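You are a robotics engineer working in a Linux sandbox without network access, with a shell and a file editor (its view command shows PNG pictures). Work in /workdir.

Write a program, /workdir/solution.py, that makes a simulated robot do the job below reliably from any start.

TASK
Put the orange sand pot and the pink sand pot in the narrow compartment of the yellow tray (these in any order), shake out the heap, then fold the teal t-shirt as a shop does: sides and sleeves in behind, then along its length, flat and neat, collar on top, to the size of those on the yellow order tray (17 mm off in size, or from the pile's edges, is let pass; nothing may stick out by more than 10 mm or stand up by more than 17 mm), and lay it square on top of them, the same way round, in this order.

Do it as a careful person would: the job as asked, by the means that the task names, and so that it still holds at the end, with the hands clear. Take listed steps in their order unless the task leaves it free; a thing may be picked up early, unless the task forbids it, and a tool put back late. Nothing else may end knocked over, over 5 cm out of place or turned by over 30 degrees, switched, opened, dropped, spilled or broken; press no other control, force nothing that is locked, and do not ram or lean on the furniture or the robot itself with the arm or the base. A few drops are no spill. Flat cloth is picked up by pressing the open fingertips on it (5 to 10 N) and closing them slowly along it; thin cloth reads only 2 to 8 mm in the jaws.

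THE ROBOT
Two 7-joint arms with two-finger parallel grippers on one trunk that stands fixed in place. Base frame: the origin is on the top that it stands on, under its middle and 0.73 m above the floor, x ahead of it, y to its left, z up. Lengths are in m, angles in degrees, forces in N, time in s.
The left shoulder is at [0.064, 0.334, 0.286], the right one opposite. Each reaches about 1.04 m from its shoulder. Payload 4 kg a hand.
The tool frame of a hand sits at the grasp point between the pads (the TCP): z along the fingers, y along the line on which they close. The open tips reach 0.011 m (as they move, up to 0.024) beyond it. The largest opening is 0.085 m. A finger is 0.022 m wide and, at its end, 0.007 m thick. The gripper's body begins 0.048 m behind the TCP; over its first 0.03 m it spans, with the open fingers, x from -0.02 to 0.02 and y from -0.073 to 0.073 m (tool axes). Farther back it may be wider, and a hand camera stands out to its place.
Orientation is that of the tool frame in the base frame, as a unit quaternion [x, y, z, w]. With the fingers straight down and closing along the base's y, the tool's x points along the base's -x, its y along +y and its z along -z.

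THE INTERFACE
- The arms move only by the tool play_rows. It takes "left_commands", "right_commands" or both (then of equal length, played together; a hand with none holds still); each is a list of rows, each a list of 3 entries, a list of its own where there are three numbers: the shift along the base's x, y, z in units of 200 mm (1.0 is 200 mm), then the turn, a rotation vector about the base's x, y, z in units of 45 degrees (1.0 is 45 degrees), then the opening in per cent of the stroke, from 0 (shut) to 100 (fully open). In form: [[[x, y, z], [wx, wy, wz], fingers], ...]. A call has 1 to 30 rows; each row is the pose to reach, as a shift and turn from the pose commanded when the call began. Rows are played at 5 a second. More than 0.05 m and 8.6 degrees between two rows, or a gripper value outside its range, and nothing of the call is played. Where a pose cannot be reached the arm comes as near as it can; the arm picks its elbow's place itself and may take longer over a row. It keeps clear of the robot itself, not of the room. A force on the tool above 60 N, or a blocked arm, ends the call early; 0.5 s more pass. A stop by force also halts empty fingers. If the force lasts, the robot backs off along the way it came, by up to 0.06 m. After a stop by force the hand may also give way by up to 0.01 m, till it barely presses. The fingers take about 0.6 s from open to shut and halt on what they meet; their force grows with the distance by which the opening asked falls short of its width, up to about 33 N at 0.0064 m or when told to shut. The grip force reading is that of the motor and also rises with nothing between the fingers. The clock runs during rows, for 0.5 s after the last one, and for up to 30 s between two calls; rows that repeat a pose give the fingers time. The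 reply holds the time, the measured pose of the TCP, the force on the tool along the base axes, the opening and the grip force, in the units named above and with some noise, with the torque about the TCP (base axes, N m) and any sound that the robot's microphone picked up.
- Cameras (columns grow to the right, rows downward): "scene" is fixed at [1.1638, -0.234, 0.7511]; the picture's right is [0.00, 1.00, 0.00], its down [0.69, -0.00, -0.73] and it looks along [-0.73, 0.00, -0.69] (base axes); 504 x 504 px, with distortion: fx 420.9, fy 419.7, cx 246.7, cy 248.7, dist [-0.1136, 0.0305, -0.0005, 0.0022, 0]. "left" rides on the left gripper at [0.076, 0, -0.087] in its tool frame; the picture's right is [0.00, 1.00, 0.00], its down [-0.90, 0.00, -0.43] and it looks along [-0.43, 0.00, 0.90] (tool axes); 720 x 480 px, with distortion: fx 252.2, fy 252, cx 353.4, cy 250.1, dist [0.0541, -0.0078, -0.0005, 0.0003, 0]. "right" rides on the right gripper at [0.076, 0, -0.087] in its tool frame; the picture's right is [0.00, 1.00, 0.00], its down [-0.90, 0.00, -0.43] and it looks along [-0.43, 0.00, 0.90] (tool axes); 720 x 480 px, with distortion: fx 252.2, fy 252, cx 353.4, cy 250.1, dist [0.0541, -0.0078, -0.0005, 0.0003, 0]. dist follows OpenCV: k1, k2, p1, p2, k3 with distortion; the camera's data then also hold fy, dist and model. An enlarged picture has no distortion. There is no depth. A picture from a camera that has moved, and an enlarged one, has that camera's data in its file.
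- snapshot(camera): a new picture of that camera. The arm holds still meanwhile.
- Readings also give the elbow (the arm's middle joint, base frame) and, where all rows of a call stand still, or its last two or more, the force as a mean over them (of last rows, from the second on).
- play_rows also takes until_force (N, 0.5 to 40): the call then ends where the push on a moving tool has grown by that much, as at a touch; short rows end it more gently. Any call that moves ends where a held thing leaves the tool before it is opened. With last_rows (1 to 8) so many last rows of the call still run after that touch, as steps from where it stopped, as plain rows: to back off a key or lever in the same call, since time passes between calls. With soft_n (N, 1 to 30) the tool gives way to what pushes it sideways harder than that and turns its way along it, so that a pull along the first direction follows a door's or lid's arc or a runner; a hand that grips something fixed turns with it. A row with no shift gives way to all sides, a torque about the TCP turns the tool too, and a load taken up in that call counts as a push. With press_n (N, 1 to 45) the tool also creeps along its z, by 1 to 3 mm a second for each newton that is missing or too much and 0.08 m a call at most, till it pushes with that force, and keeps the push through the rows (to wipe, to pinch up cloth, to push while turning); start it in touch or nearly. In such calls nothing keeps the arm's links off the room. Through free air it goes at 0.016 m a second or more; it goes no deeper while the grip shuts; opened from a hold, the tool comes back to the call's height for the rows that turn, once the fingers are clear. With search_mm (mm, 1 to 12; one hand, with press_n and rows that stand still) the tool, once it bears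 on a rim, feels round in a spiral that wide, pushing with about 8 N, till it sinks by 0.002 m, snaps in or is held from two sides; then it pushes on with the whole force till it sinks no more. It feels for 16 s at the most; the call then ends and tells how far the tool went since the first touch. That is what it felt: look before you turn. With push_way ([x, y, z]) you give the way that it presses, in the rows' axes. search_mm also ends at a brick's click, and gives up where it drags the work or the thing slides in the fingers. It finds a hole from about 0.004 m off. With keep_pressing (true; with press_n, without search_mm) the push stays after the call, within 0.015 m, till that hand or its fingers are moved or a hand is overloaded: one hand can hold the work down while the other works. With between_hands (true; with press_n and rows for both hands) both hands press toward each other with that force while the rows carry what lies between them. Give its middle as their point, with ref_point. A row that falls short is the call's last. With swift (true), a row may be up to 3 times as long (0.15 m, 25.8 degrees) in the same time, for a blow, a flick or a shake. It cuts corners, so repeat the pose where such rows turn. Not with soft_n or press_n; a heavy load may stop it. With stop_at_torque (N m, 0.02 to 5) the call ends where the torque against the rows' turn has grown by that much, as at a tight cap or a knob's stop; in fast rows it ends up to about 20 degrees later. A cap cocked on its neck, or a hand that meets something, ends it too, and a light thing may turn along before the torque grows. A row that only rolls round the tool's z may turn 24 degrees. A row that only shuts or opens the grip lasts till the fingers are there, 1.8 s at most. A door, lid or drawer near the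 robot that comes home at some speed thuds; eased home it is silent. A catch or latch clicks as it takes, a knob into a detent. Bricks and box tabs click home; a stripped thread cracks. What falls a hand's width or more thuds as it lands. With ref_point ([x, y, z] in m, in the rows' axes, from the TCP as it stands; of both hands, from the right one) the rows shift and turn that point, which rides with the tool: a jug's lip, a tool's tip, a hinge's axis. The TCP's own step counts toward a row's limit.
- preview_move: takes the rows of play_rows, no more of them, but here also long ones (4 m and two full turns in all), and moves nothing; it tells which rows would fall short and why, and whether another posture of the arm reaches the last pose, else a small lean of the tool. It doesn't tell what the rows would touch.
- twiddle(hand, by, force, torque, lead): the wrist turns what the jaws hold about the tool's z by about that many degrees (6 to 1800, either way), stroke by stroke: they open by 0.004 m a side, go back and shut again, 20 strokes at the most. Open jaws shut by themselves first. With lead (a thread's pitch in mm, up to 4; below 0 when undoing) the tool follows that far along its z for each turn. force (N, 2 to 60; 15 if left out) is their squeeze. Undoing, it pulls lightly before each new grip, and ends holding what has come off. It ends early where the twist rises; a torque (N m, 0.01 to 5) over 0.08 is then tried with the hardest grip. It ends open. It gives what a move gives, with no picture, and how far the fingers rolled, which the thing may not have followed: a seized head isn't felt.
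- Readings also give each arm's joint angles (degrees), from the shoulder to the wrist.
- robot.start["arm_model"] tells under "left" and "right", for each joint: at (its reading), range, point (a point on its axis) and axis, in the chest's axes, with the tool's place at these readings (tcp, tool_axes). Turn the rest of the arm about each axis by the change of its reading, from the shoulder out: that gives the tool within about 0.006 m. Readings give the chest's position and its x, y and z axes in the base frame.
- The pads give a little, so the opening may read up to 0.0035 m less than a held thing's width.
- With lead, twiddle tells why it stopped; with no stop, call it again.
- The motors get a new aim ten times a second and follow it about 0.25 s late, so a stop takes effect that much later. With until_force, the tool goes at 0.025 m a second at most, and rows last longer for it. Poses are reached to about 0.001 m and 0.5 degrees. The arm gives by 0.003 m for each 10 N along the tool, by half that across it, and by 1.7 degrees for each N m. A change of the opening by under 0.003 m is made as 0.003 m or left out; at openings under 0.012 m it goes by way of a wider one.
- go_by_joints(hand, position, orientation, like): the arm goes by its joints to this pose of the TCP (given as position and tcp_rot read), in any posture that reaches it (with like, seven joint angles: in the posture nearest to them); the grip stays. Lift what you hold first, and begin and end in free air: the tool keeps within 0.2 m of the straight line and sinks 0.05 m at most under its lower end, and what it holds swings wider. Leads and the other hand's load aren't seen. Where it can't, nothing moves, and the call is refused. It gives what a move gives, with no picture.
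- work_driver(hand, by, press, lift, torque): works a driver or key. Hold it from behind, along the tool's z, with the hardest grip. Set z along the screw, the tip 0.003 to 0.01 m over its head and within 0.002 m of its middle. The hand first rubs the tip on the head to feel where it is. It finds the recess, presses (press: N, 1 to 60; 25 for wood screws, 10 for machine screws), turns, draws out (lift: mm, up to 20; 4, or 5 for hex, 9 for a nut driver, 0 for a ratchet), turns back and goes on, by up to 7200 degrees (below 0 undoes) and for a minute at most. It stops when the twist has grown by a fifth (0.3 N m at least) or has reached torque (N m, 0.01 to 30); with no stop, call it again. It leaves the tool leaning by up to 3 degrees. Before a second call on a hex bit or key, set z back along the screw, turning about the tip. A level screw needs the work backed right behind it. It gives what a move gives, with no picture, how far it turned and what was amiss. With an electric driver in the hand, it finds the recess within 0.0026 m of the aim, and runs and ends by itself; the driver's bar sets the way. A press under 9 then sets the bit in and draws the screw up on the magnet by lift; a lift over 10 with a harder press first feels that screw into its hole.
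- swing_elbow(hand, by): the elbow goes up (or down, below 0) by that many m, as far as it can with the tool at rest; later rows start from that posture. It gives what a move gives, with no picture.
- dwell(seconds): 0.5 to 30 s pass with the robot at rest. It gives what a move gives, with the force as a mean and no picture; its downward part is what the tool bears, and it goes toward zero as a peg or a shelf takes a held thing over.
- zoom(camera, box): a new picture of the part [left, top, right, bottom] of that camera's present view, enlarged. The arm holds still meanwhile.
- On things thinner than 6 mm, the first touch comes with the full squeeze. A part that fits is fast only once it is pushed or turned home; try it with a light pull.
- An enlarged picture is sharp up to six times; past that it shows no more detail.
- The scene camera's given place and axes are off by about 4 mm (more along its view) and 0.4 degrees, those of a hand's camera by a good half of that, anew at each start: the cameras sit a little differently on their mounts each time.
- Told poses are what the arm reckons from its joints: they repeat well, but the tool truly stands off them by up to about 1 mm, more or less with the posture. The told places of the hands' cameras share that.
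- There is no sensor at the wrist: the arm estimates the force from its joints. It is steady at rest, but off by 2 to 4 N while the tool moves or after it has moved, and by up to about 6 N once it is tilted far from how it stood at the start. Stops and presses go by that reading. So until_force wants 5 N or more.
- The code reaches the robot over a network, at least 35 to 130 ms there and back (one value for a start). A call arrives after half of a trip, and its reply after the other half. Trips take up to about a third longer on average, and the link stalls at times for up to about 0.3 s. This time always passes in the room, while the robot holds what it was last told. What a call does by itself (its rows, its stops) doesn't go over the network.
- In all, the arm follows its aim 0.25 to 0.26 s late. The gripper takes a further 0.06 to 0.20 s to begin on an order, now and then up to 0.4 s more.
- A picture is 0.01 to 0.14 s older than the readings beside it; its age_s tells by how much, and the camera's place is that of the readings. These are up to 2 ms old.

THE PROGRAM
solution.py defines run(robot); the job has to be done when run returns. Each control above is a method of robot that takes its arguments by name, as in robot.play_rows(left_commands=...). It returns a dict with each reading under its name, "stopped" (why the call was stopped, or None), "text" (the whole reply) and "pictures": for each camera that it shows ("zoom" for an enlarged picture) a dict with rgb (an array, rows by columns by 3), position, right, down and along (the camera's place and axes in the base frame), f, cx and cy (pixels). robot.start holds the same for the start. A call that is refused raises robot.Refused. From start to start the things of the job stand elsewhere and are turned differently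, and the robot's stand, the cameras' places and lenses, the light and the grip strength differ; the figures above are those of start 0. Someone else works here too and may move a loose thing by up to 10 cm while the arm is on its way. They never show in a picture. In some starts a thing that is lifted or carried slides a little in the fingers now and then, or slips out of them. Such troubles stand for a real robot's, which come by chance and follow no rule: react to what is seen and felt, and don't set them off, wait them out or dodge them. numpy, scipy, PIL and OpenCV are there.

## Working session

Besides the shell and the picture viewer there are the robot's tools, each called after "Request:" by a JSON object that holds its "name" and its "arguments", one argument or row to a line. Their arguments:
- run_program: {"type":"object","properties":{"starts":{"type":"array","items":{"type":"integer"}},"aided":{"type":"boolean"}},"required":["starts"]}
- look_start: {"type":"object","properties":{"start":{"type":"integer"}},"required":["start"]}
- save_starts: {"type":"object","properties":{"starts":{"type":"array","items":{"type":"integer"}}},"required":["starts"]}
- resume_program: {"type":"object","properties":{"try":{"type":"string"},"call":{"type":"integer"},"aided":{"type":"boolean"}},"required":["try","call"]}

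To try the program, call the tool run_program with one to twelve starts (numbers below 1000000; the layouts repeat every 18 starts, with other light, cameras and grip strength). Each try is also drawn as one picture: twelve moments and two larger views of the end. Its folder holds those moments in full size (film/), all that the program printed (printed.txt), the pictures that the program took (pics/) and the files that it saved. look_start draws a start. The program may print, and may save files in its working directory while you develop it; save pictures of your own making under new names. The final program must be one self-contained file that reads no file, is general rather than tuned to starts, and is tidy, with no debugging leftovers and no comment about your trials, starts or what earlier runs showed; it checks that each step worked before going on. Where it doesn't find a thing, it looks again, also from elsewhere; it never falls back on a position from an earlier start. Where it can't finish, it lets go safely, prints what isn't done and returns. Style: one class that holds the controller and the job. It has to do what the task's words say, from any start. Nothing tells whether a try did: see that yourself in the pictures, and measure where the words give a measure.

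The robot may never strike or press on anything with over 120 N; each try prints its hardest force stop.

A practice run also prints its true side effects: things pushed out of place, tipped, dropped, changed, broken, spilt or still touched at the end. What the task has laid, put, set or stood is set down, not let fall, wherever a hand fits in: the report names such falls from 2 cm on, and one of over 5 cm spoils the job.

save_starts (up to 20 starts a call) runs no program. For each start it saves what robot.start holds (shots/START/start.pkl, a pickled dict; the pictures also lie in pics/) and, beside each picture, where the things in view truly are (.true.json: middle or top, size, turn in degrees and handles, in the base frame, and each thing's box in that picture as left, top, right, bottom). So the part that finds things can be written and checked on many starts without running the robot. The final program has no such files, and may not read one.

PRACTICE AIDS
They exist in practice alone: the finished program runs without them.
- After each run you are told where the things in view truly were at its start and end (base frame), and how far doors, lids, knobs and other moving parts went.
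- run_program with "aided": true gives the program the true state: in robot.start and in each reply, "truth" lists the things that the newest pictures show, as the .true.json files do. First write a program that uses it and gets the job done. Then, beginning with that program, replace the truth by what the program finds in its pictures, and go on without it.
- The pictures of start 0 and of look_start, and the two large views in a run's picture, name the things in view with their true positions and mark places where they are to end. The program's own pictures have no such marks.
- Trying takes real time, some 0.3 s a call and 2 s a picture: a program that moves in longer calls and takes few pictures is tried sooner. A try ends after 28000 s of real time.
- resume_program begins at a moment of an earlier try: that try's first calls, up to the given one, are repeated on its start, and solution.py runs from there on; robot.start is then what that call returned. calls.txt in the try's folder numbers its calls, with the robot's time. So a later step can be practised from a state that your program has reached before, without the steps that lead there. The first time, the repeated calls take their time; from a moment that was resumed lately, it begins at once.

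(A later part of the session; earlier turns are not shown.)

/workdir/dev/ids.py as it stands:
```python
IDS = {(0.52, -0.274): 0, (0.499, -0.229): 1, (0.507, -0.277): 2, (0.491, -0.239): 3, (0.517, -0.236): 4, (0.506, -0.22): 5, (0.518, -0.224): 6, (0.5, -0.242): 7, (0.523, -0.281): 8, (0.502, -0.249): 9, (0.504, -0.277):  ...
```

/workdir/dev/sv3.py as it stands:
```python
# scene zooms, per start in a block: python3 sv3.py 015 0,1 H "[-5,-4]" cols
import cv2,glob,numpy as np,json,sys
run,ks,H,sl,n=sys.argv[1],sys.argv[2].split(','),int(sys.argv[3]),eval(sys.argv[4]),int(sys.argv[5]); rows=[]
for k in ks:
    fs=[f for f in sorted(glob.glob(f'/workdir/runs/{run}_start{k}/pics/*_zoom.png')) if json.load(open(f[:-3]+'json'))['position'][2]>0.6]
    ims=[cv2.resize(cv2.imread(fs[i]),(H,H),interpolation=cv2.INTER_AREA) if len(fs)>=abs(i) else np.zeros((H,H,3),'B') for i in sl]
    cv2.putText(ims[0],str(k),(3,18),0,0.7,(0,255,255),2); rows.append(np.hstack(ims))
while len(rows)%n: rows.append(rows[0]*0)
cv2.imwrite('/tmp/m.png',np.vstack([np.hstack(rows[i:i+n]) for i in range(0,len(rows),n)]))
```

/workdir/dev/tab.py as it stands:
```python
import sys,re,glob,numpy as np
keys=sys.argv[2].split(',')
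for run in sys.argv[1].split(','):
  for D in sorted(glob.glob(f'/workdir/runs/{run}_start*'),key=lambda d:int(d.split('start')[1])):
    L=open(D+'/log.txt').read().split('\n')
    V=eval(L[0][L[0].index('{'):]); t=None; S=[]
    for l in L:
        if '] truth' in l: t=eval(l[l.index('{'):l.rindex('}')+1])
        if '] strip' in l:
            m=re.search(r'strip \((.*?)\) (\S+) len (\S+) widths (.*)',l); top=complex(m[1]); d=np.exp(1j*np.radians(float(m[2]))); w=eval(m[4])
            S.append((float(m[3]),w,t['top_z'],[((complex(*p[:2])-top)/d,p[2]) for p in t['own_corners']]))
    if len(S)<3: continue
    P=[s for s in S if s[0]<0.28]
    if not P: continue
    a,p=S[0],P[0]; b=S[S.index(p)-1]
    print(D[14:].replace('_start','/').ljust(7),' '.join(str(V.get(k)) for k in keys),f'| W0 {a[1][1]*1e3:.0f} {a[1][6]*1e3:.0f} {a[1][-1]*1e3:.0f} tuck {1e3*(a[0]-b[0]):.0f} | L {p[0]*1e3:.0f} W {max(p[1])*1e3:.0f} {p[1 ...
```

Request:
{"name": "run_program", "arguments": {
  "starts": [0,1,4,5,6,11,14,16,2,3,7,8],
  "aided": true
}}

```text
start 0: the program ran to its end; ended at 509 s after 235 calls; force stops 0; side effects: none; picture: runs/019_start0/film.png
truly, at the start (base frame, m): orange sand pot middle [0.52, -0.274, 0.022], turned -11.0 degrees; narrow compartment of the yellow tray top [0.73, -0.289, 0.004], turned -13.0 degrees; pink sand pot middle [0.506, -0.153, 0.022], turned -1.0 degrees; teal t-shirt middle [0.235, -0.159, 0.032], its own corners (two of the hem, then the upper outer ends) [[0.239, -0.238, 0.001], [0.23, -0.166, 0.001], [0.333, -0.11, 0.001], [0.158, -0.214, 0.001]], the middle of its top edge [0.257, -0.075, 0.005], 20% lying open
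truly, at the end (base frame, m): orange sand pot middle [0.774, -0.298, 0.026], turned -11.0 degrees; narrow compartment of the yellow tray top [0.73, -0.289, 0.004], turned -13.0 degrees; pink sand pot middle [0.687, -0.276, 0.026], turned -1.0 degrees; teal t-shirt middle [0.726, -0.154, 0.047], its own corners (two of the hem, then the upper outer ends) [[0.567, -0.205, 0.008], [0.619, -0.127, 0.012], [0.742, -0.125, 0.06], [0.758, -0.057, 0.047]], the middle of its top edge [0.808, -0.035, 0.048], 37% lying open; folded teal t-shirt middle [0.768, -0.11, 0.035], turned -6.0 degrees; folded teal t-shirt middle [0.77, -0.118, 0.014], turned -13.0 degrees; yellow order tray middle [0.761, -0.157, 0.008], turned -13.0 degrees; batik mat middle [0.692, 0.18, 0.024], its own corners [[0.651, 0.261, 0.001], [0.789, 0.179, 0.003], [0.74, 0.238, 0.024], [0.624, 0.122, 0.001]], 22% lying open
done

start 1: the program ran to its end; ended at 392 s after 189 calls; force stops 0; side effects: none; picture: runs/019_start1/film.png
truly, at the start (base frame, m): orange sand pot middle [0.499, -0.229, 0.022], turned -12.0 degrees; narrow compartment of the yellow tray top [0.701, -0.303, 0.004], turned -7.0 degrees; pink sand pot middle [0.51, -0.14, 0.022], turned -14.0 degrees; teal t-shirt middle [0.235, -0.159, 0.032], its own corners (two of the hem, then the upper outer ends) [[0.239, -0.238, 0.001], [0.23, -0.166, 0.001], [0.333, -0.11, 0.001], [0.158, -0.214, 0.001]], the middle of its top edge [0.257, -0.075, 0.005], 20% lying open; batik mat middle [0.692, 0.18, 0.024], its own corners [[0.651, 0.261, 0.001], [0.789, 0.179, 0.003], [0.74, 0.238, 0.024], [0.624, 0.122, 0.001]], 22% lying open; folded teal t-shirt middle [0.723, -0.126, 0.035], turned -6.0 degrees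; folded teal t-shirt middle [0.721, -0.128, 0.014], turned -7.0 degrees; yellow order tray middle [0.717, -0.168, 0.008], turned -7.0 degrees
truly, at the end (base frame, m): orange sand pot middle [0.744, -0.304, 0.026], turned -12.0 degrees; narrow compartment of the yellow tray top [0.701, -0.303, 0.004], turned -7.0 degrees; pink sand pot middle [0.655, -0.292, 0.026], turned -19.0 degrees; teal t-shirt middle [0.733, -0.162, 0.059], its own corners (two of the hem, then the upper outer ends) [[0.717, -0.136, 0.051], [0.802, -0.073, 0.047], [0.693, -0.146, 0.06], [0.742, -0.161, 0.062]], the middle of its top edge [0.732, -0.047, 0.047], 28% lying open; folded teal t-shirt middle [0.723, -0.127, 0.035], turned -6.0 degrees; folded teal t-shirt middle [0.721, -0.128, 0.014], turned -7.0 degrees; yellow order tray middle [0.717, -0.168, 0.008], turned -7.0 degrees; batik mat middle [0.692, 0.18, 0.024], its own corners [[0.651, 0.261, 0.001], [0.789, 0.179, 0.003], [0.74, 0.238, 0.024], [0.625, 0.121, 0.001]], 22% lying open
done

start 4: the program ran to its end; ended at 375 s after 179 calls; force stops 0; side effects: none; picture: runs/019_start4/film.png
truly, at the start (base frame, m): orange sand pot middle [0.517, -0.236, 0.022], turned 35.0 degrees; narrow compartment of the yellow tray top [0.741, -0.287, 0.004], turned 3.0 degrees; pink sand pot middle [0.516, -0.164, 0.022], turned -3.0 degrees; teal t-shirt middle [0.235, -0.159, 0.032], its own corners (two of the hem, then the upper outer ends) [[0.239, -0.238, 0.001], [0.23, -0.166, 0.001], [0.333, -0.11, 0.001], [0.158, -0.214, 0.001]], the middle of its top edge [0.257, -0.075, 0.005], 20% lying open; batik mat middle [0.692, 0.18, 0.024], its own corners [[0.651, 0.261, 0.001], [0.789,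 0.179, 0.003], [0.74, 0.238, 0.024], [0.624, 0.122, 0.001]], 22% lying open
truly, at the end (base frame, m): orange sand pot middle [0.791, -0.278, 0.026], turned 37.0 degrees; narrow compartment of the yellow tray top [0.741, -0.287, 0.004], turned 3.0 degrees; pink sand pot middle [0.699, -0.282, 0.026], turned -2.0 degrees; teal t-shirt middle [0.707, -0.142, 0.056], its own corners (two of the hem, then the upper outer ends) [[0.668, -0.037, 0.047], [0.596, -0.188, 0.007], [0.684, -0.086, 0.06], [0.722, -0.134, 0.047]], the middle of its top edge [0.711, -0.027, 0.047], 28% lying open; folded teal t-shirt middle [0.733, -0.111, 0.035], turned 4.0 degrees; folded teal t-shirt middle [0.731, -0.112, 0.014], turned 3.0 degrees; yellow order tray middle [0.733, -0.152, 0.008], turned 3.0 degrees; batik mat middle [0.692, 0.18, 0.023], its own corners [[0.651, 0.261, 0.001], [0.79, 0.179, 0.003], [0.74, 0.237, 0.023], [0.625, 0.121, 0.001]], 22% lying open
done

start 5: the program ran to its end; ended at 380 s after 181 calls; force stops 0; side effects: none; picture: runs/019_start5/film.png
truly, at the start (base frame, m): orange sand pot middle [0.506, -0.22, 0.022], turned -5.0 degrees; narrow compartment of the yellow tray top [0.727, -0.294, 0.004], turned -5.0 degrees; pink sand pot middle [0.517, -0.121, 0.022], turned -5.0 degrees; teal t-shirt middle [0.235, -0.159, 0.032], its own corners (two of the hem, then the upper outer ends) [[0.239, -0.238, 0.001], [0.23, -0.166, 0.001], [0.333, -0.11, 0.001], [0.158, -0.214, 0.001]], the middle of its top edge [0.257, -0.075, 0.005], 20% lying open
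truly, at the end (base frame, m): orange sand pot middle [0.773, -0.301, 0.026], turned -4.0 degrees; narrow compartment of the yellow tray top [0.727, -0.294, 0.004], turned -5.0 degrees; pink sand pot middle [0.683, -0.293, 0.026], turned -6.0 degrees; teal t-shirt middle [0.748, -0.138, 0.056], its own corners (two of the hem, then the upper outer ends) [[0.655, -0.041, 0.065], [0.835, -0.055, 0.054], [0.729, -0.138, 0.055], [0.774, -0.155, 0.051]], the middle of its top edge [0.749, -0.033, 0.047], 30% lying open; folded teal t-shirt middle [0.744, -0.118, 0.035], turned -4.0 degrees; folded teal t-shirt middle [0.742, -0.119, 0.014], turned -5.0 degrees; yellow order tray middle [0.739, -0.159, 0.008], turned -5.0 degrees; batik mat middle [0.692, 0.18, 0.023], its own corners [[0.651, 0.261, 0.001], [0.79, 0.179, 0.003], [0.739, 0.237, 0.024], [0.624, 0.122, 0.001]], 22% lying open
done

start 6: the program ran to its end; ended at 430 s after 199 calls; force stops 0; side effects: none; picture: runs/019_start6/film.png
truly, at the start (base frame, m): orange sand pot middle [0.518, -0.224, 0.022], turned -27.0 degrees; narrow compartment of the yellow tray top [0.772, -0.28, 0.004], turned 0.0 degrees; pink sand pot middle [0.519, -0.147, 0.022], turned 0.0 degrees; teal t-shirt middle [0.235, -0.159, 0.032], its own corners (two of the hem, then the upper outer ends) [[0.239, -0.238, 0.001], [0.23, -0.166, 0.001], [0.333, -0.11, 0.001], [0.158, -0.214, 0.001]], the middle of its top edge [0.257, -0.075, 0.005], 20% lying open
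truly, at the end (base frame, m): orange sand pot middle [0.822, -0.275, 0.026], turned -27.0 degrees; narrow compartment of the yellow tray top [0.772, -0.28, 0.004], turned 0.0 degrees; pink sand pot middle [0.731, -0.273, 0.026], turned 0.0 degrees; teal t-shirt middle [0.75, -0.134, 0.057], its own corners (two of the hem, then the upper outer ends) [[0.688, -0.047, 0.052], [0.664, -0.24, 0.026], [0.731, -0.085, 0.064], [0.783, -0.122, 0.047]], the middle of its top edge [0.731, -0.007, 0.047], 29% lying open; folded teal t-shirt middle [0.773, -0.101, 0.035], turned 4.0 degrees; folded teal t-shirt middle [0.772, -0.104, 0.014], turned 0.0 degrees; yellow order tray middle [0.772, -0.144, 0.008], turned 0.0 degrees; batik mat middle [0.692, 0.18, 0.024], its own corners [[0.651, 0.261, 0.001], [0.79, 0.179, 0.003], [0.74, 0.237, 0.024], [0.624, 0.121, 0.001]], 22% lying open
done

start 11: the program ran to its end; ended at 427 s after 196 calls; force stops 0; side effects: none; picture: runs/019_start11/film.png
truly, at the start (base frame, m): orange sand pot middle [0.512, -0.262, 0.022], turned 16.0 degrees; narrow compartment of the yellow tray top [0.709, -0.304, 0.004], turned -6.0 degrees; pink sand pot middle [0.516, -0.125, 0.022], turned 26.0 degrees; teal t-shirt middle [0.235, -0.159, 0.032], its own corners (two of the hem, then the upper outer ends) [[0.239, -0.238, 0.001], [0.23, -0.166, 0.001], [0.333, -0.11, 0.001], [0.158, -0.214, 0.001]], the middle of its top edge [0.257, -0.075, 0.005], 20% lying open; folded teal t-shirt middle [0.729, -0.127, 0.035], turned -6.0 degrees; batik mat middle [0.692, 0.18, 0.024], its own corners [[0.651, 0.261, 0.001], [0.789, 0.179, 0.003], [0.74, 0.238, 0.024], [0.624, 0.122, 0.001]], 22% lying open
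truly, at the end (base frame, m): orange sand pot middle [0.755, -0.302, 0.026], turned 17.0 degrees; narrow compartment of the yellow tray top [0.709, -0.304, 0.004], turned -6.0 degrees; pink sand pot middle [0.665, -0.293, 0.026], turned 26.0 degrees; teal t-shirt middle [0.726, -0.143, 0.055], its own corners (two of the hem, then the upper outer ends) [[0.617, -0.033, 0.014], [0.781, -0.043, 0.051], [0.714, -0.166, 0.058], [0.75, -0.143, 0.051]], the middle of its top edge [0.749, -0.037, 0.048], 31% lying open; folded teal t-shirt middle [0.73, -0.127, 0.035], turned -6.0 degrees; folded teal t-shirt middle [0.728, -0.129, 0.014], turned -7.0 degrees; yellow order tray middle [0.724, -0.169, 0.008], turned -6.0 degrees; batik mat middle [0.692, 0.18, 0.024], its own corners [[0.651, 0.261, 0.001], [0.79, 0.179, 0.003], [0.74, 0.238, 0.024], [0.624, 0.121, 0.001]], 22% lying open
done

start 14: the program ran to its end; ended at 359 s after 169 calls; force stops 0; side effects: party tee is still touched; picture: runs/019_start14/film.png
truly, at the start (base frame, m): orange sand pot middle [0.5, -0.237, 0.022], turned 21.0 degrees; narrow compartment of the yellow tray top [0.719, -0.291, 0.004], turned -5.0 degrees; pink sand pot middle [0.511, -0.142, 0.022], turned 5.0 degrees; teal t-shirt middle [0.235, -0.159, 0.032], its own corners (two of the hem, then the upper outer ends) [[0.239, -0.238, 0.001], [0.23, -0.166, 0.001], [0.333, -0.11, 0.001], [0.158, -0.214, 0.001]], the middle of its top edge [0.257, -0.075, 0.005], 20% lying open; folded teal t-shirt middle [0.736, -0.114, 0.035], turned -5.0 degrees
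truly, at the end (base frame, m): orange sand pot middle [0.765, -0.291, 0.026], turned 23.0 degrees; narrow compartment of the yellow tray top [0.719, -0.291, 0.004], turned -5.0 degrees; pink sand pot middle [0.676, -0.285, 0.026], turned 5.0 degrees; teal t-shirt middle [0.717, -0.113, 0.058], its own corners (two of the hem, then the upper outer ends) [[0.661, 0.007, 0.04], [0.766, -0.001, 0.062], [0.686, -0.107, 0.068], [0.755, -0.092, 0.054]], the middle of its top edge [0.7, -0.028, 0.066], 28% lying open; yellow order tray middle [0.731, -0.156, 0.008], turned -5.0 degrees; folded teal t-shirt middle [0.734, -0.106, 0.035], turned -1.0 degrees; folded teal t-shirt middle [0.735, -0.116, 0.014], turned -5.0 degrees; batik mat middle [0.692, 0.18, 0.023], its own corners [[0.651, 0.261, 0.001], [0.79, 0.179, 0.003], [0.74, 0.237, 0.024], [0.624, 0.121, 0.001]], 22% lying open
^
               self.over_pile(end, span + 0.004, 0.012), step=0.015)
               ^^^^^^^^^^^^^^^^^^^^^^^^^^^^^^^^^^^^^^^^^^^^^^^^^^^^^
  File "solution.py", line 399, in carry
    raise Slipped('the cloth slipped or caught on the way')
<run_path>.Slipped: the cloth slipped or caught on the way

done

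start 16: the program ran to its end; ended at 449 s after 208 calls; force stops 0; side effects: none; picture: runs/019_start16/film.png
truly, at the start (base frame, m): orange sand pot middle [0.5, -0.282, 0.022], turned 5.0 degrees; narrow compartment of the yellow tray top [0.721, -0.29, 0.004], turned -5.0 degrees; pink sand pot middle [0.505, -0.157, 0.022], turned -7.0 degrees; teal t-shirt middle [0.235, -0.159, 0.032], its own corners (two of the hem, then the upper outer ends) [[0.239, -0.238, 0.001], [0.23, -0.166, 0.001], [0.333, -0.11, 0.001], [0.158, -0.214, 0.001]], the middle of its top edge [0.257, -0.075, 0.005], 20% lying open; folded teal t-shirt middle [0.737, -0.113, 0.035], turned -4.0 degrees
truly, at the end (base frame, m): orange sand pot middle [0.77, -0.29, 0.026], turned 5.0 degrees; narrow compartment of the yellow tray top [0.722, -0.29, 0.004], turned -5.0 degrees; pink sand pot middle [0.679, -0.282, 0.026], turned -6.0 degrees; teal t-shirt middle [0.732, -0.128, 0.06], its own corners (two of the hem, then the upper outer ends) [[0.721, -0.036, 0.047], [0.781, -0.027, 0.052], [0.674, -0.128, 0.063], [0.759, -0.137, 0.053]], the middle of its top edge [0.71, -0.04, 0.047], 26% lying open; folded teal t-shirt middle [0.738, -0.113, 0.035], turned -4.0 degrees; folded teal t-shirt middle [0.735, -0.115, 0.014], turned -5.0 degrees; yellow order tray middle [0.732, -0.155, 0.008], turned -5.0 degrees; batik mat middle [0.692, 0.18, 0.024], its own corners [[0.651, 0.261, 0.001], [0.79, 0.179, 0.003], [0.74, 0.238, 0.024], [0.625, 0.121, 0.001]], 22% lying open
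done

start 2: the program ran to its end; ended at 407 s after 195 calls; force stops 0; side effects: none; picture: runs/019_start2/film.png
truly, at the start (base frame, m): orange sand pot middle [0.507, -0.277, 0.022], turned -36.0 degrees; narrow compartment of the yellow tray top [0.732, -0.273, 0.004], turned -7.0 degrees; pink sand pot middle [0.52, -0.151, 0.022], turned -4.0 degrees; teal t-shirt middle [0.253, -0.165, 0.032], its own corners (two of the hem, then the upper outer ends) [[0.249, -0.086, 0.001], [0.258, -0.158, 0.001], [0.155, -0.214, 0.001], [0.33, -0.11, 0.001]], the middle of its top edge [0.231, -0.249, 0.005], 20% lying open
truly, at the end (base frame, m): orange sand pot middle [0.777, -0.274, 0.026], turned -7.0 degrees; narrow compartment of the yellow tray top [0.732, -0.273, 0.004], turned -7.0 degrees; pink sand pot middle [0.687, -0.262, 0.026], turned -3.0 degrees; teal t-shirt middle [0.707, -0.138, 0.048], its own corners (two of the hem, then the upper outer ends) [[0.553, -0.24, 0.008], [0.58, -0.144, 0.006], [0.716, -0.083, 0.065], [0.74, -0.073, 0.047]], the middle of its top edge [0.791, -0.015, 0.047], 34% lying open; folded teal t-shirt middle [0.749, -0.082, 0.035], turned 2.0 degrees; folded teal t-shirt middle [0.755, -0.098, 0.014], turned -7.0 degrees; yellow order tray middle [0.749, -0.138, 0.008], turned -7.0 degrees; batik mat middle [0.692, 0.18, 0.023], its own corners [[0.651, 0.261, 0.001], [0.79, 0.179, 0.003], [0.739, 0.236, 0.024], [0.625, 0.121, 0.001]], 22% lying open
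done

start 3: the program ran to its end; ended at 371 s after 181 calls; force stops 0; side effects: none; picture: runs/019_start3/film.png
truly, at the start (base frame, m): orange sand pot middle [0.491, -0.239, 0.022], turned -24.0 degrees; narrow compartment of the yellow tray top [0.712, -0.307, 0.004], turned -4.0 degrees; pink sand pot middle [0.506, -0.142, 0.022], turned 4.0 degrees; teal t-shirt middle [0.253, -0.165, 0.032], its own corners (two of the hem, then the upper outer ends) [[0.249, -0.086, 0.001], [0.258, -0.158, 0.001], [0.155, -0.214, 0.001], [0.33, -0.11, 0.001]], the middle of its top edge [0.231, -0.249, 0.005], 20% lying open; folded teal t-shirt middle [0.726, -0.13, 0.035], turned -4.0 degrees; folded teal t-shirt middle [0.724, -0.131, 0.014], turned -5.0 degrees; batik mat middle [0.692, 0.18, 0.024], its own corners [[0.651, 0.261, 0.001], [0.789, 0.179, 0.003], [0.74, 0.238, 0.024], [0.624, 0.122, 0.001]], 22% lying open; yellow order tray middle [0.722, -0.172, 0.008], turned -4.0 degrees
truly, at the end (base frame, m): orange sand pot middle [0.76, -0.309, 0.026], turned -20.0 degrees; narrow compartment of the yellow tray top [0.712, -0.307, 0.004], turned -4.0 degrees; pink sand pot middle [0.669, -0.302, 0.026], turned 4.0 degrees; teal t-shirt middle [0.73, -0.148, 0.059], its own corners (two of the hem, then the upper outer ends) [[0.694, -0.182, 0.047], [0.784, -0.045, 0.048], [0.684, -0.133, 0.057], [0.757, -0.119, 0.062]], the middle of its top edge [0.736, -0.033, 0.047], 28% lying open; folded teal t-shirt middle [0.727, -0.131, 0.035], turned -4.0 degrees; folded teal t-shirt middle [0.724, -0.132, 0.014], turned -5.0 degrees; yellow order tray middle [0.722, -0.172, 0.008], turned -4.0 degrees; batik mat middle [0.692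, 0.18, 0.023], its own corners [[0.651, 0.261, 0.001], [0.79, 0.179, 0.003], [0.739, 0.234, 0.025], [0.625, 0.121, 0.001]], 22% lying open
done

start 7: the program ran to its end; ended at 384 s after 187 calls; force stops 0; side effects: none; picture: runs/019_start7/film.png
truly, at the start (base frame, m): orange sand pot middle [0.5, -0.242, 0.022], turned 15.0 degrees; narrow compartment of the yellow tray top [0.692, -0.302, 0.004], turned 2.0 degrees; pink sand pot middle [0.51, -0.123, 0.022], turned 4.0 degrees; teal t-shirt middle [0.253, -0.165, 0.032], its own corners (two of the hem, then the upper outer ends) [[0.249, -0.086, 0.001], [0.258, -0.158, 0.001], [0.155, -0.214, 0.001], [0.33, -0.11, 0.001]], the middle of its top edge [0.231, -0.249, 0.005], 20% lying open; folded teal t-shirt middle [0.685, -0.124, 0.035], turned 3.0 degrees; folded teal t-shirt middle [0.684, -0.126, 0.014], turned 2.0 degrees
truly, at the end (base frame, m): orange sand pot middle [0.737, -0.299, 0.026], turned 14.0 degrees; narrow compartment of the yellow tray top [0.692, -0.302, 0.004], turned 2.0 degrees; pink sand pot middle [0.647, -0.303, 0.026], turned 8.0 degrees; teal t-shirt middle [0.669, -0.161, 0.056], its own corners (two of the hem, then the upper outer ends) [[0.593, -0.078, 0.046], [0.592, -0.226, 0.016], [0.688, -0.155, 0.062], [0.711, -0.133, 0.046]], the middle of its top edge [0.663, -0.047, 0.047], 29% lying open; folded teal t-shirt middle [0.686, -0.126, 0.035], turned 3.0 degrees; folded teal t-shirt middle [0.684, -0.127, 0.014], turned 2.0 degrees; yellow order tray middle [0.686, -0.167, 0.008], turned 2.0 degrees; batik mat middle [0.692, 0.18, 0.023], its own corners [[0.651, 0.261, 0.001], [0.79, 0.179, 0.003], [0.739, 0.234, 0.024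], [0.625, 0.121, 0.001]], 22% lying open
done

start 8: the program ran to its end; ended at 430 s after 203 calls; force stops 0; side effects: none; picture: runs/019_start8/film.png
truly, at the start (base frame, m): orange sand pot middle [0.523, -0.281, 0.022], turned 10.0 degrees; narrow compartment of the yellow tray top [0.753, -0.312, 0.004], turned 3.0 degrees; pink sand pot middle [0.523, -0.173, 0.022], turned 0.0 degrees; teal t-shirt middle [0.253, -0.165, 0.032], its own corners (two of the hem, then the upper outer ends) [[0.249, -0.086, 0.001], [0.258, -0.158, 0.001], [0.155, -0.214, 0.001], [0.33, -0.11, 0.001]], the middle of its top edge [0.231, -0.249, 0.005], 20% lying open; folded teal t-shirt middle [0.744, -0.134, 0.035], turned 4.0 degrees; folded teal t-shirt middle [0.742, -0.136, 0.014], turned 3.0 degrees; yellow order tray middle [0.745, -0.177, 0.008], turned 3.0 degrees; batik mat middle [0.692, 0.181, 0.024], its own corners [[0.651, 0.261, 0.001], [0.789, 0.179, 0.003], [0.74, 0.238, 0.024], [0.624, 0.122, 0.001]], 22% lying open
truly, at the end (base frame, m): orange sand pot middle [0.797, -0.304, 0.026], turned 13.0 degrees; narrow compartment of the yellow tray top [0.753, -0.312, 0.004], turned 3.0 degrees; pink sand pot middle [0.707, -0.309, 0.026], turned 1.0 degrees; teal t-shirt middle [0.715, -0.178, 0.05], its own corners (two of the hem, then the upper outer ends) [[0.569, -0.214, 0.006], [0.63, -0.142, 0.043], [0.749, -0.157, 0.047], [0.722, -0.182, 0.054]], the middle of its top edge [0.715, -0.059, 0.047], 35% lying open; folded teal t-shirt middle [0.745, -0.135, 0.035], turned 4.0 degrees; folded teal t-shirt middle [0.743, -0.137, 0.014], turned 3.0 degrees; yellow order tray middle [0.745, -0.177, 0.008], turned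 3.0 degrees; batik mat middle [0.692, 0.18, 0.023], its own corners [[0.651, 0.261, 0.001], [0.789, 0.179, 0.003], [0.739, 0.236, 0.024], [0.625, 0.121, 0.001]], 22% lying open
done
```

```bash
cd /workdir/dev; python3 tab.py 019 zd,unpinch,depth,pend,punpinch; for k in 0 1 4 5 6 11 14 16 2 3 7 8; do echo -n "$k:" $(grep "pack held\|folded" ../runs/019_start$k/log.txt | grep -o "gap [0-9.]*" | cut -c7- | tr '\n' ' ') " | "; done; python3 sv3.py 019 0,1,4,5,6,11,14,16,2,3,7,8 235 "[2,3,4,5]" 2
```

```text
019/0   0.068 False 0.045 0.022 False | W0 174 180 172 tuck 73 | L 206 W 198 188 top 53 | (18,-60,8) (2,62,16) (94,-40,17) (69,35,9)
019/1   0.062 True 0.045 0.022 False | W0 166 174 152 tuck 56 | L 212 W 187 185 top 40 | (30,-47,2) (34,63,1) (83,-54,24) (106,53,11)
019/2   0.078 False 0.045 0.038 False | W0 160 148 154 tuck 69 | L 194 W 177 167 top 52 | (6,-68,10) (0,36,4) (94,-25,23) (85,35,9)
019/3   0.068 True 0.045 0.038 False | W0 172 172 172 tuck 81 | L 201 W 203 203 top 51 | (18,-44,7) (20,43,4) (93,-50,26) (90,42,9)
019/4   0.078 False 0.052 0.022 False | W0 166 168 176 tuck 77 | L 203 W 195 192 top 49 | (8,-61,12) (10,53,14) (79,-56,28) (116,16,5)
019/5   0.068 True 0.052 0.022 False | W0 174 174 180 tuck 82 | L 217 W 223 203 top 64 | (19,-99,5) (24,61,8) (80,-25,9) (113,60,10)
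019/6   0.062 False 0.045 0.022 True | W0 174 176 154 tuck 69 | L 206 W 199 199 top 47 | (13,-63,8) (5,26,12) (76,-36,18) (110,15,10)
019/7   0.062 False 0.052 0.038 False | W0 170 172 172 tuck 70 | L 206 W 207 207 top 46 | (3,-80,9) (-2,36,11) (117,-14,26) (107,23,8)
019/8   0.078 True 0.052 0.038 False | W0 168 168 174 tuck 74 | L 217 W 201 186 top 57 | (16,-55,11) (14,47,14) (113,-28,23) (111,58,10)
019/11  0.078 True 0.045 0.022 True | W0 172 164 176 tuck 77 | L 209 W 227 227 top 50 | (18,-95,2) (3,43,8) (108,-30,17) (127,51,9)
019/14  0.068 False 0.052 0.022 True | W0 168 172 170 tuck 81 | L 206 W 191 191 top 53 | (5,-42,9) (7,37,18) (94,-36,19) (99,40,10)
019/16  0.062 True 0.052 0.022 True | W0 164 162 158 tuck 78 | L 216 W 187 185 top 63 | (28,-32,6) (20,26,10) (112,-51,33) (122,20,8)
0: 0067 0063 007 0081  | 1: 0056 0056 006 0052  | 4: 0047 0053 0068 0081  | 5: 0065 0065 0053 0083  | 6: 0044 0063 0071 0076  | 11: 0061 0048 0032 0063  | 14: 0066 0059 0086 0113  | 16: 0027 0059 0065 0081  | 2: 0048 007 007 0077  | 3: 0059 0068 0072 0076  | 7: 0052 0068 0072 0064  | 8: 0059 0059 0059 0067  | 
```

View /tmp/m.png

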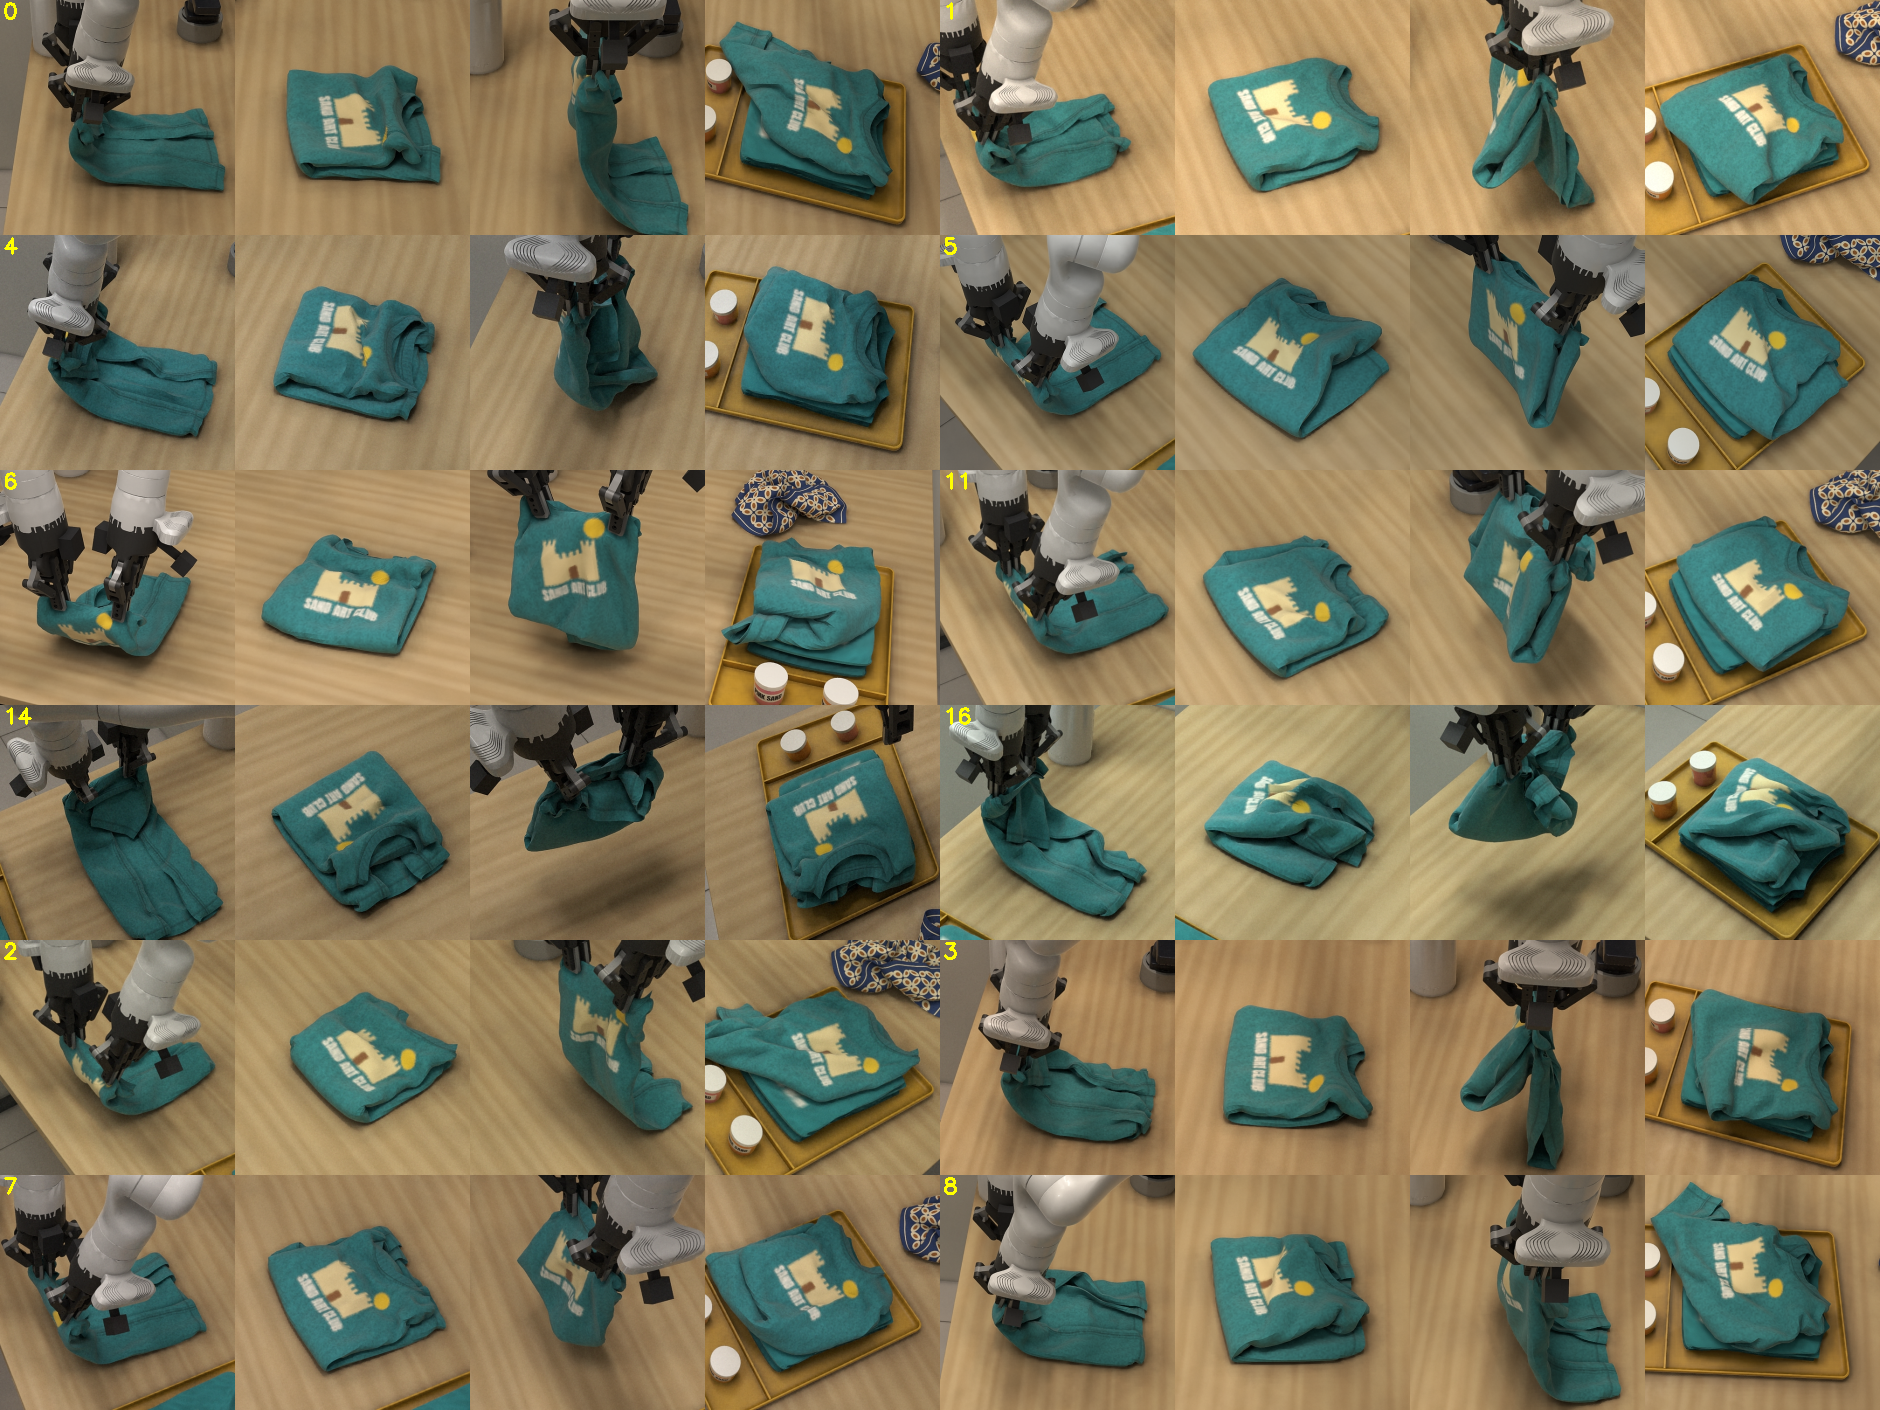

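```bash
cd /workdir/dev; for k in 0 1 4 5 6 11 14 16 2 3 7 8; do echo -n "$k:" $(head -1 ../runs/012_start$k/log.txt | grep -o "'cross': '[A-Z0-9]*'" | cut -c11-) $(grep "] strip" ../runs/012_start$k/log.txt | sed 's/.*len/len/' | tail -1) "|"; echo; done; grep -n "X1" -A14 fold2.py | head -50 | cut -c1-190
```

```text
0: X3' |
1: X3' |
4: X3' len 0.227 widths [0.184, 0.19, 0.196, 0.198, 0.194, 0.192] |
5: X3' len 0.237 widths [0.194, 0.196, 0.198, 0.194, 0.192, 0.19] |
6: X3' len 0.246 widths [0.19, 0.194, 0.2, 0.198, 0.194, 0.196, 0.186] |
11: X1' |
14: X3' len 0.232 widths [0.188, 0.19, 0.19, 0.194, 0.194, 0.19] |
16: X3' len 0.225 widths [0.192, 0.192, 0.196, 0.196, 0.192, 0.186] |
2: X3' len 0.229 widths [0.193, 0.195, 0.193, 0.199, 0.189, 0.181] |
3: X3' len 0.353 widths [0.182, 0.184, 0.186, 0.184, 0.184, 0.184, 0.184, 0.182, 0.23, 0.216] |
7: X1' len 0.243 widths [0.261, 0.291, 0.269, 0.247, 0.223, 0.206] |
8: X3' |
67:        if self.V['cross'] == 'X1':
68-            hang = strip.length - depth - RIDGE
69-            path = [(-0.02, 0.06), (-0.05, hang + 0.005)] + [(on - 0.03, z) for on, z in self.laying_curve(hang)[1:-1]] + [(hang - 0.022, 0.036), (hang - 0.01, 0.016)]
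70-            self.carry(*[self.pair(middle + on * strip.down, axis, z) for on, z in path])
71-        else:
72-            radius = strip.length - depth - RIDGE - 0.01
73-            arc = radius * (1 - self.V['rho'] * np.exp(-1j * np.radians([25, 55, 90, 120]))) + 0.015j
74-            path = list(arc) + [2 * radius + on + 1j * z for on, z in ((-0.01, 0.055), (0.023, 0.036), (0.035, 0.016))]
75-            legs = [self.pair(middle + p.real * strip.down, axis, p.imag) for p in path]
76-            self.carry(*legs[:3], step=0.03)
77-            self.side_view(middle + radius * strip.down, 0.05, 0.18)
78-            self.carry(*legs[3:], step=0.03)
79-        self.state('folded')
80-        self.release(*SIDE)
81-
--
100:        if self.V['cross'] != 'X1':
101-            for attempt in range(2):
102-                self.turn_hem_under(strip, depth + 0.02 * attempt, opening)
103-                strip = self.see_strip(STRIP_TOP - 0.22j)
104-                if strip.length < whole - 0.03:
105-                    break
106-        self.fold_length(strip)
107-        self.see_tray()
108-        pack = self.see_strip(STRIP_TOP - 0.44j)
109-        self.side_view(pack.top + pack.down * 0.11, 0.02, 0.16)
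110-        self.lay_on_pile(pack)
```

```bash
cd /workdir/dev; ls -la; wc -l *.py; cat mk.sh; ls /workdir /workdir/runs | head -100
```

```text
total 476
drwxr-xr-x 3 agent agent  4096 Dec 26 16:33 .
drwxr-xr-x 8 agent agent  4096 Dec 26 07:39 ..
-rw-r--r-- 1 agent agent  6686 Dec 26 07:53 base.py
-rw-r--r-- 1 agent agent  1026 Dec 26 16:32 cl.py
-rw-r--r-- 1 agent agent  1059 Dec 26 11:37 cs.py
-rw-r--r-- 1 agent agent  8654 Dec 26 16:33 devx.py
-rw-r--r-- 1 agent agent   312 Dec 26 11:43 dry.py
-rw-r--r-- 1 agent agent  1263 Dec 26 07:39 e1.py
-rw-r--r-- 1 agent agent  1106 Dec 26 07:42 e2.py
-rw-r--r-- 1 agent agent  1224 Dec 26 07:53 e3.py
-rw-r--r-- 1 agent agent 10701 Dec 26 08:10 e4.py
-rw-r--r-- 1 agent agent  6603 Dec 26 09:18 fold1.py
-rw-r--r-- 1 agent agent  6619 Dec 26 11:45 fold2.py
-rw-r--r-- 1 agent agent  9593 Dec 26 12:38 fold3.py
-rw-r--r-- 1 agent agent  7956 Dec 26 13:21 fold4.py
-rw-r--r-- 1 agent agent  7679 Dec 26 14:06 fold5.py
-rw-r--r-- 1 agent agent  8984 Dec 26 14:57 fold6.py
-rw-r--r-- 1 agent agent 10187 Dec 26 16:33 fold7.py
-rw-r--r-- 1 agent agent  1917 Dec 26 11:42 ft.py
-rw-r--r-- 1 agent agent  1641 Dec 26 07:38 geo.py
-rw-r--r-- 1 agent agent  2081 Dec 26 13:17 hm.py
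-rw-r--r-- 1 agent agent  1083 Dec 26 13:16 hv.py
-rw-r--r-- 1 agent agent   367 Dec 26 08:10 ids.py
-rw-r--r-- 1 agent agent 30386 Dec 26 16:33 main.py
-rw-r--r-- 1 agent agent 27378 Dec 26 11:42 main_008.py
-rw-r--r-- 1 agent agent 29134 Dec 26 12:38 main_012.py
-rw-r--r-- 1 agent agent 30174 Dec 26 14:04 main_014.py
-rw-r--r-- 1 agent agent 30230 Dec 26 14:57 main_015.py
-rwxr-xr-x 1 agent agent   133 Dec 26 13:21 mk.sh
-rw-r--r-- 1 agent agent  4205 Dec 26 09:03 mock.py
-rw-r--r-- 1 agent agent   545 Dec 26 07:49 mont.py
-rw-r--r-- 1 agent agent   524 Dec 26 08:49 o1.py
-rw-r--r-- 1 agent agent   696 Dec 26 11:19 o2.py
-rw-r--r-- 1 agent agent  4187 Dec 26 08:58 per.py
-rw-r--r-- 1 agent agent   512 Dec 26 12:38 real.py
-rw-r--r-- 1 agent agent   846 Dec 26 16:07 res.py
-rw-r--r-- 1 agent agent   580 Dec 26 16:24 rv.py
-rw-r--r-- 1 agent agent   943 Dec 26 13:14 sm.py
-rw-r--r-- 1 agent agent 48857 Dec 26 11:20 sol_008.py
-rw-r--r-- 1 agent agent   774 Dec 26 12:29 sv.py
-rw-r--r-- 1 agent agent   609 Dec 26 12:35 sv2.py
-rw-r--r-- 1 agent agent   731 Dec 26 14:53 sv3.py
-rw-r--r-- 1 agent agent   718 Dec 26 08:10 t4.py
-rw-r--r-- 1 agent agent   285 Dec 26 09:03 t5.py
-rw-r--r-- 1 agent agent   817 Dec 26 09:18 t6.py
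-rw-r--r-- 1 agent agent  1104 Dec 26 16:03 tab.py
-rw-r--r-- 1 agent agent   794 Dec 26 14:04 tl.py
-rw-r--r-- 1 agent agent  1168 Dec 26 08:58 tp.py
-rw-r--r-- 1 agent agent  6127 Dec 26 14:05 tray.py
-rw-r--r-- 1 agent agent  5906 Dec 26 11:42 tray_008.py
-rw-r--r-- 1 agent agent  5771 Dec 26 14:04 tray_014.py
-rw-r--r-- 1 agent agent  1110 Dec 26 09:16 tt.py
drwxr-xr-x 2 agent agent  4096 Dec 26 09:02 v1
-rw-r--r-- 1 agent agent   831 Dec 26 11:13 vm.py
   136 base.py
    17 cl.py
    20 cs.py
   144 devx.py
    10 dry.py
    28 e1.py
    23 e2.py
    30 e3.py
   203 e4.py
   125 fold1.py
   110 fold2.py
   148 fold3.py
   125 fold4.py
   122 fold5.py
   141 fold6.py
   161 fold7.py
    30 ft.py
    33 geo.py
    32 hm.py
    13 hv.py
     1 ids.py
   577 main.py
   528 main_008.py
   553 main_012.py
   574 main_014.py
   574 main_015.py
    63 mock.py
     9 mont.py
    11 o1.py
    11 o2.py
    83 per.py
    15 real.py
    22 res.py
     8 rv.py
    14 sm.py
   921 sol_008.py
    13 sv.py
    10 sv2.py
     9 sv3.py
    16 t4.py
     4 t5.py
    20 t6.py
    16 tab.py
    16 tl.py
    20 tp.py
   108 tray.py
   110 tray_008.py
   108 tray_014.py
    19 tt.py
    18 vm.py
  6102 total
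#!/bin/bash
# usage: mk.sh fold4.py [dry|real]
cd /workdir/dev; cat main.py tray.py $1 ids.py devx.py ${2:-real}.py > ../solution.py
/workdir:
dev
pics
runs
shots
solution.py
start0
tmp

/workdir/runs:
002_start2
003_start0
004_start0
005_start0
005_start1
005_start2
005_start3
006_start0
006_start1
006_start10
006_start11
006_start2
006_start3
006_start4
006_start5
006_start6
006_start7
006_start8
006_start9
007_start0
007_start1
007_start10
007_start11
007_start2
007_start3
007_start4
007_start5
007_start6
007_start7
007_start8
007_start9
008_start0
008_start1
008_start10
008_start11
008_start2
008_start3
008_start4
008_start5
008_start6
008_start7
008_start8
008_start9
009_start0
010_start1
011_start0
011_start1
011_start4
011_start6
011_start7
012_start0
012_start1
012_start11
012_start14
012_start16
012_start2
012_start3
012_start4
012_start5
012_start6
012_start7
012_start8
013_start0
013_start1
013_start11
013_start14
013_start16
013_start2
013_start3
013_start4
013_start5
013_start6
013_start7
013_start8
014_start0
014_start1
014_start11
014_start14
014_start16
014_start2
014_start3
014_start4
014_start5
014_start6
014_start7
014_start8
015_start0
015_start1
015_start11
015_start14
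```

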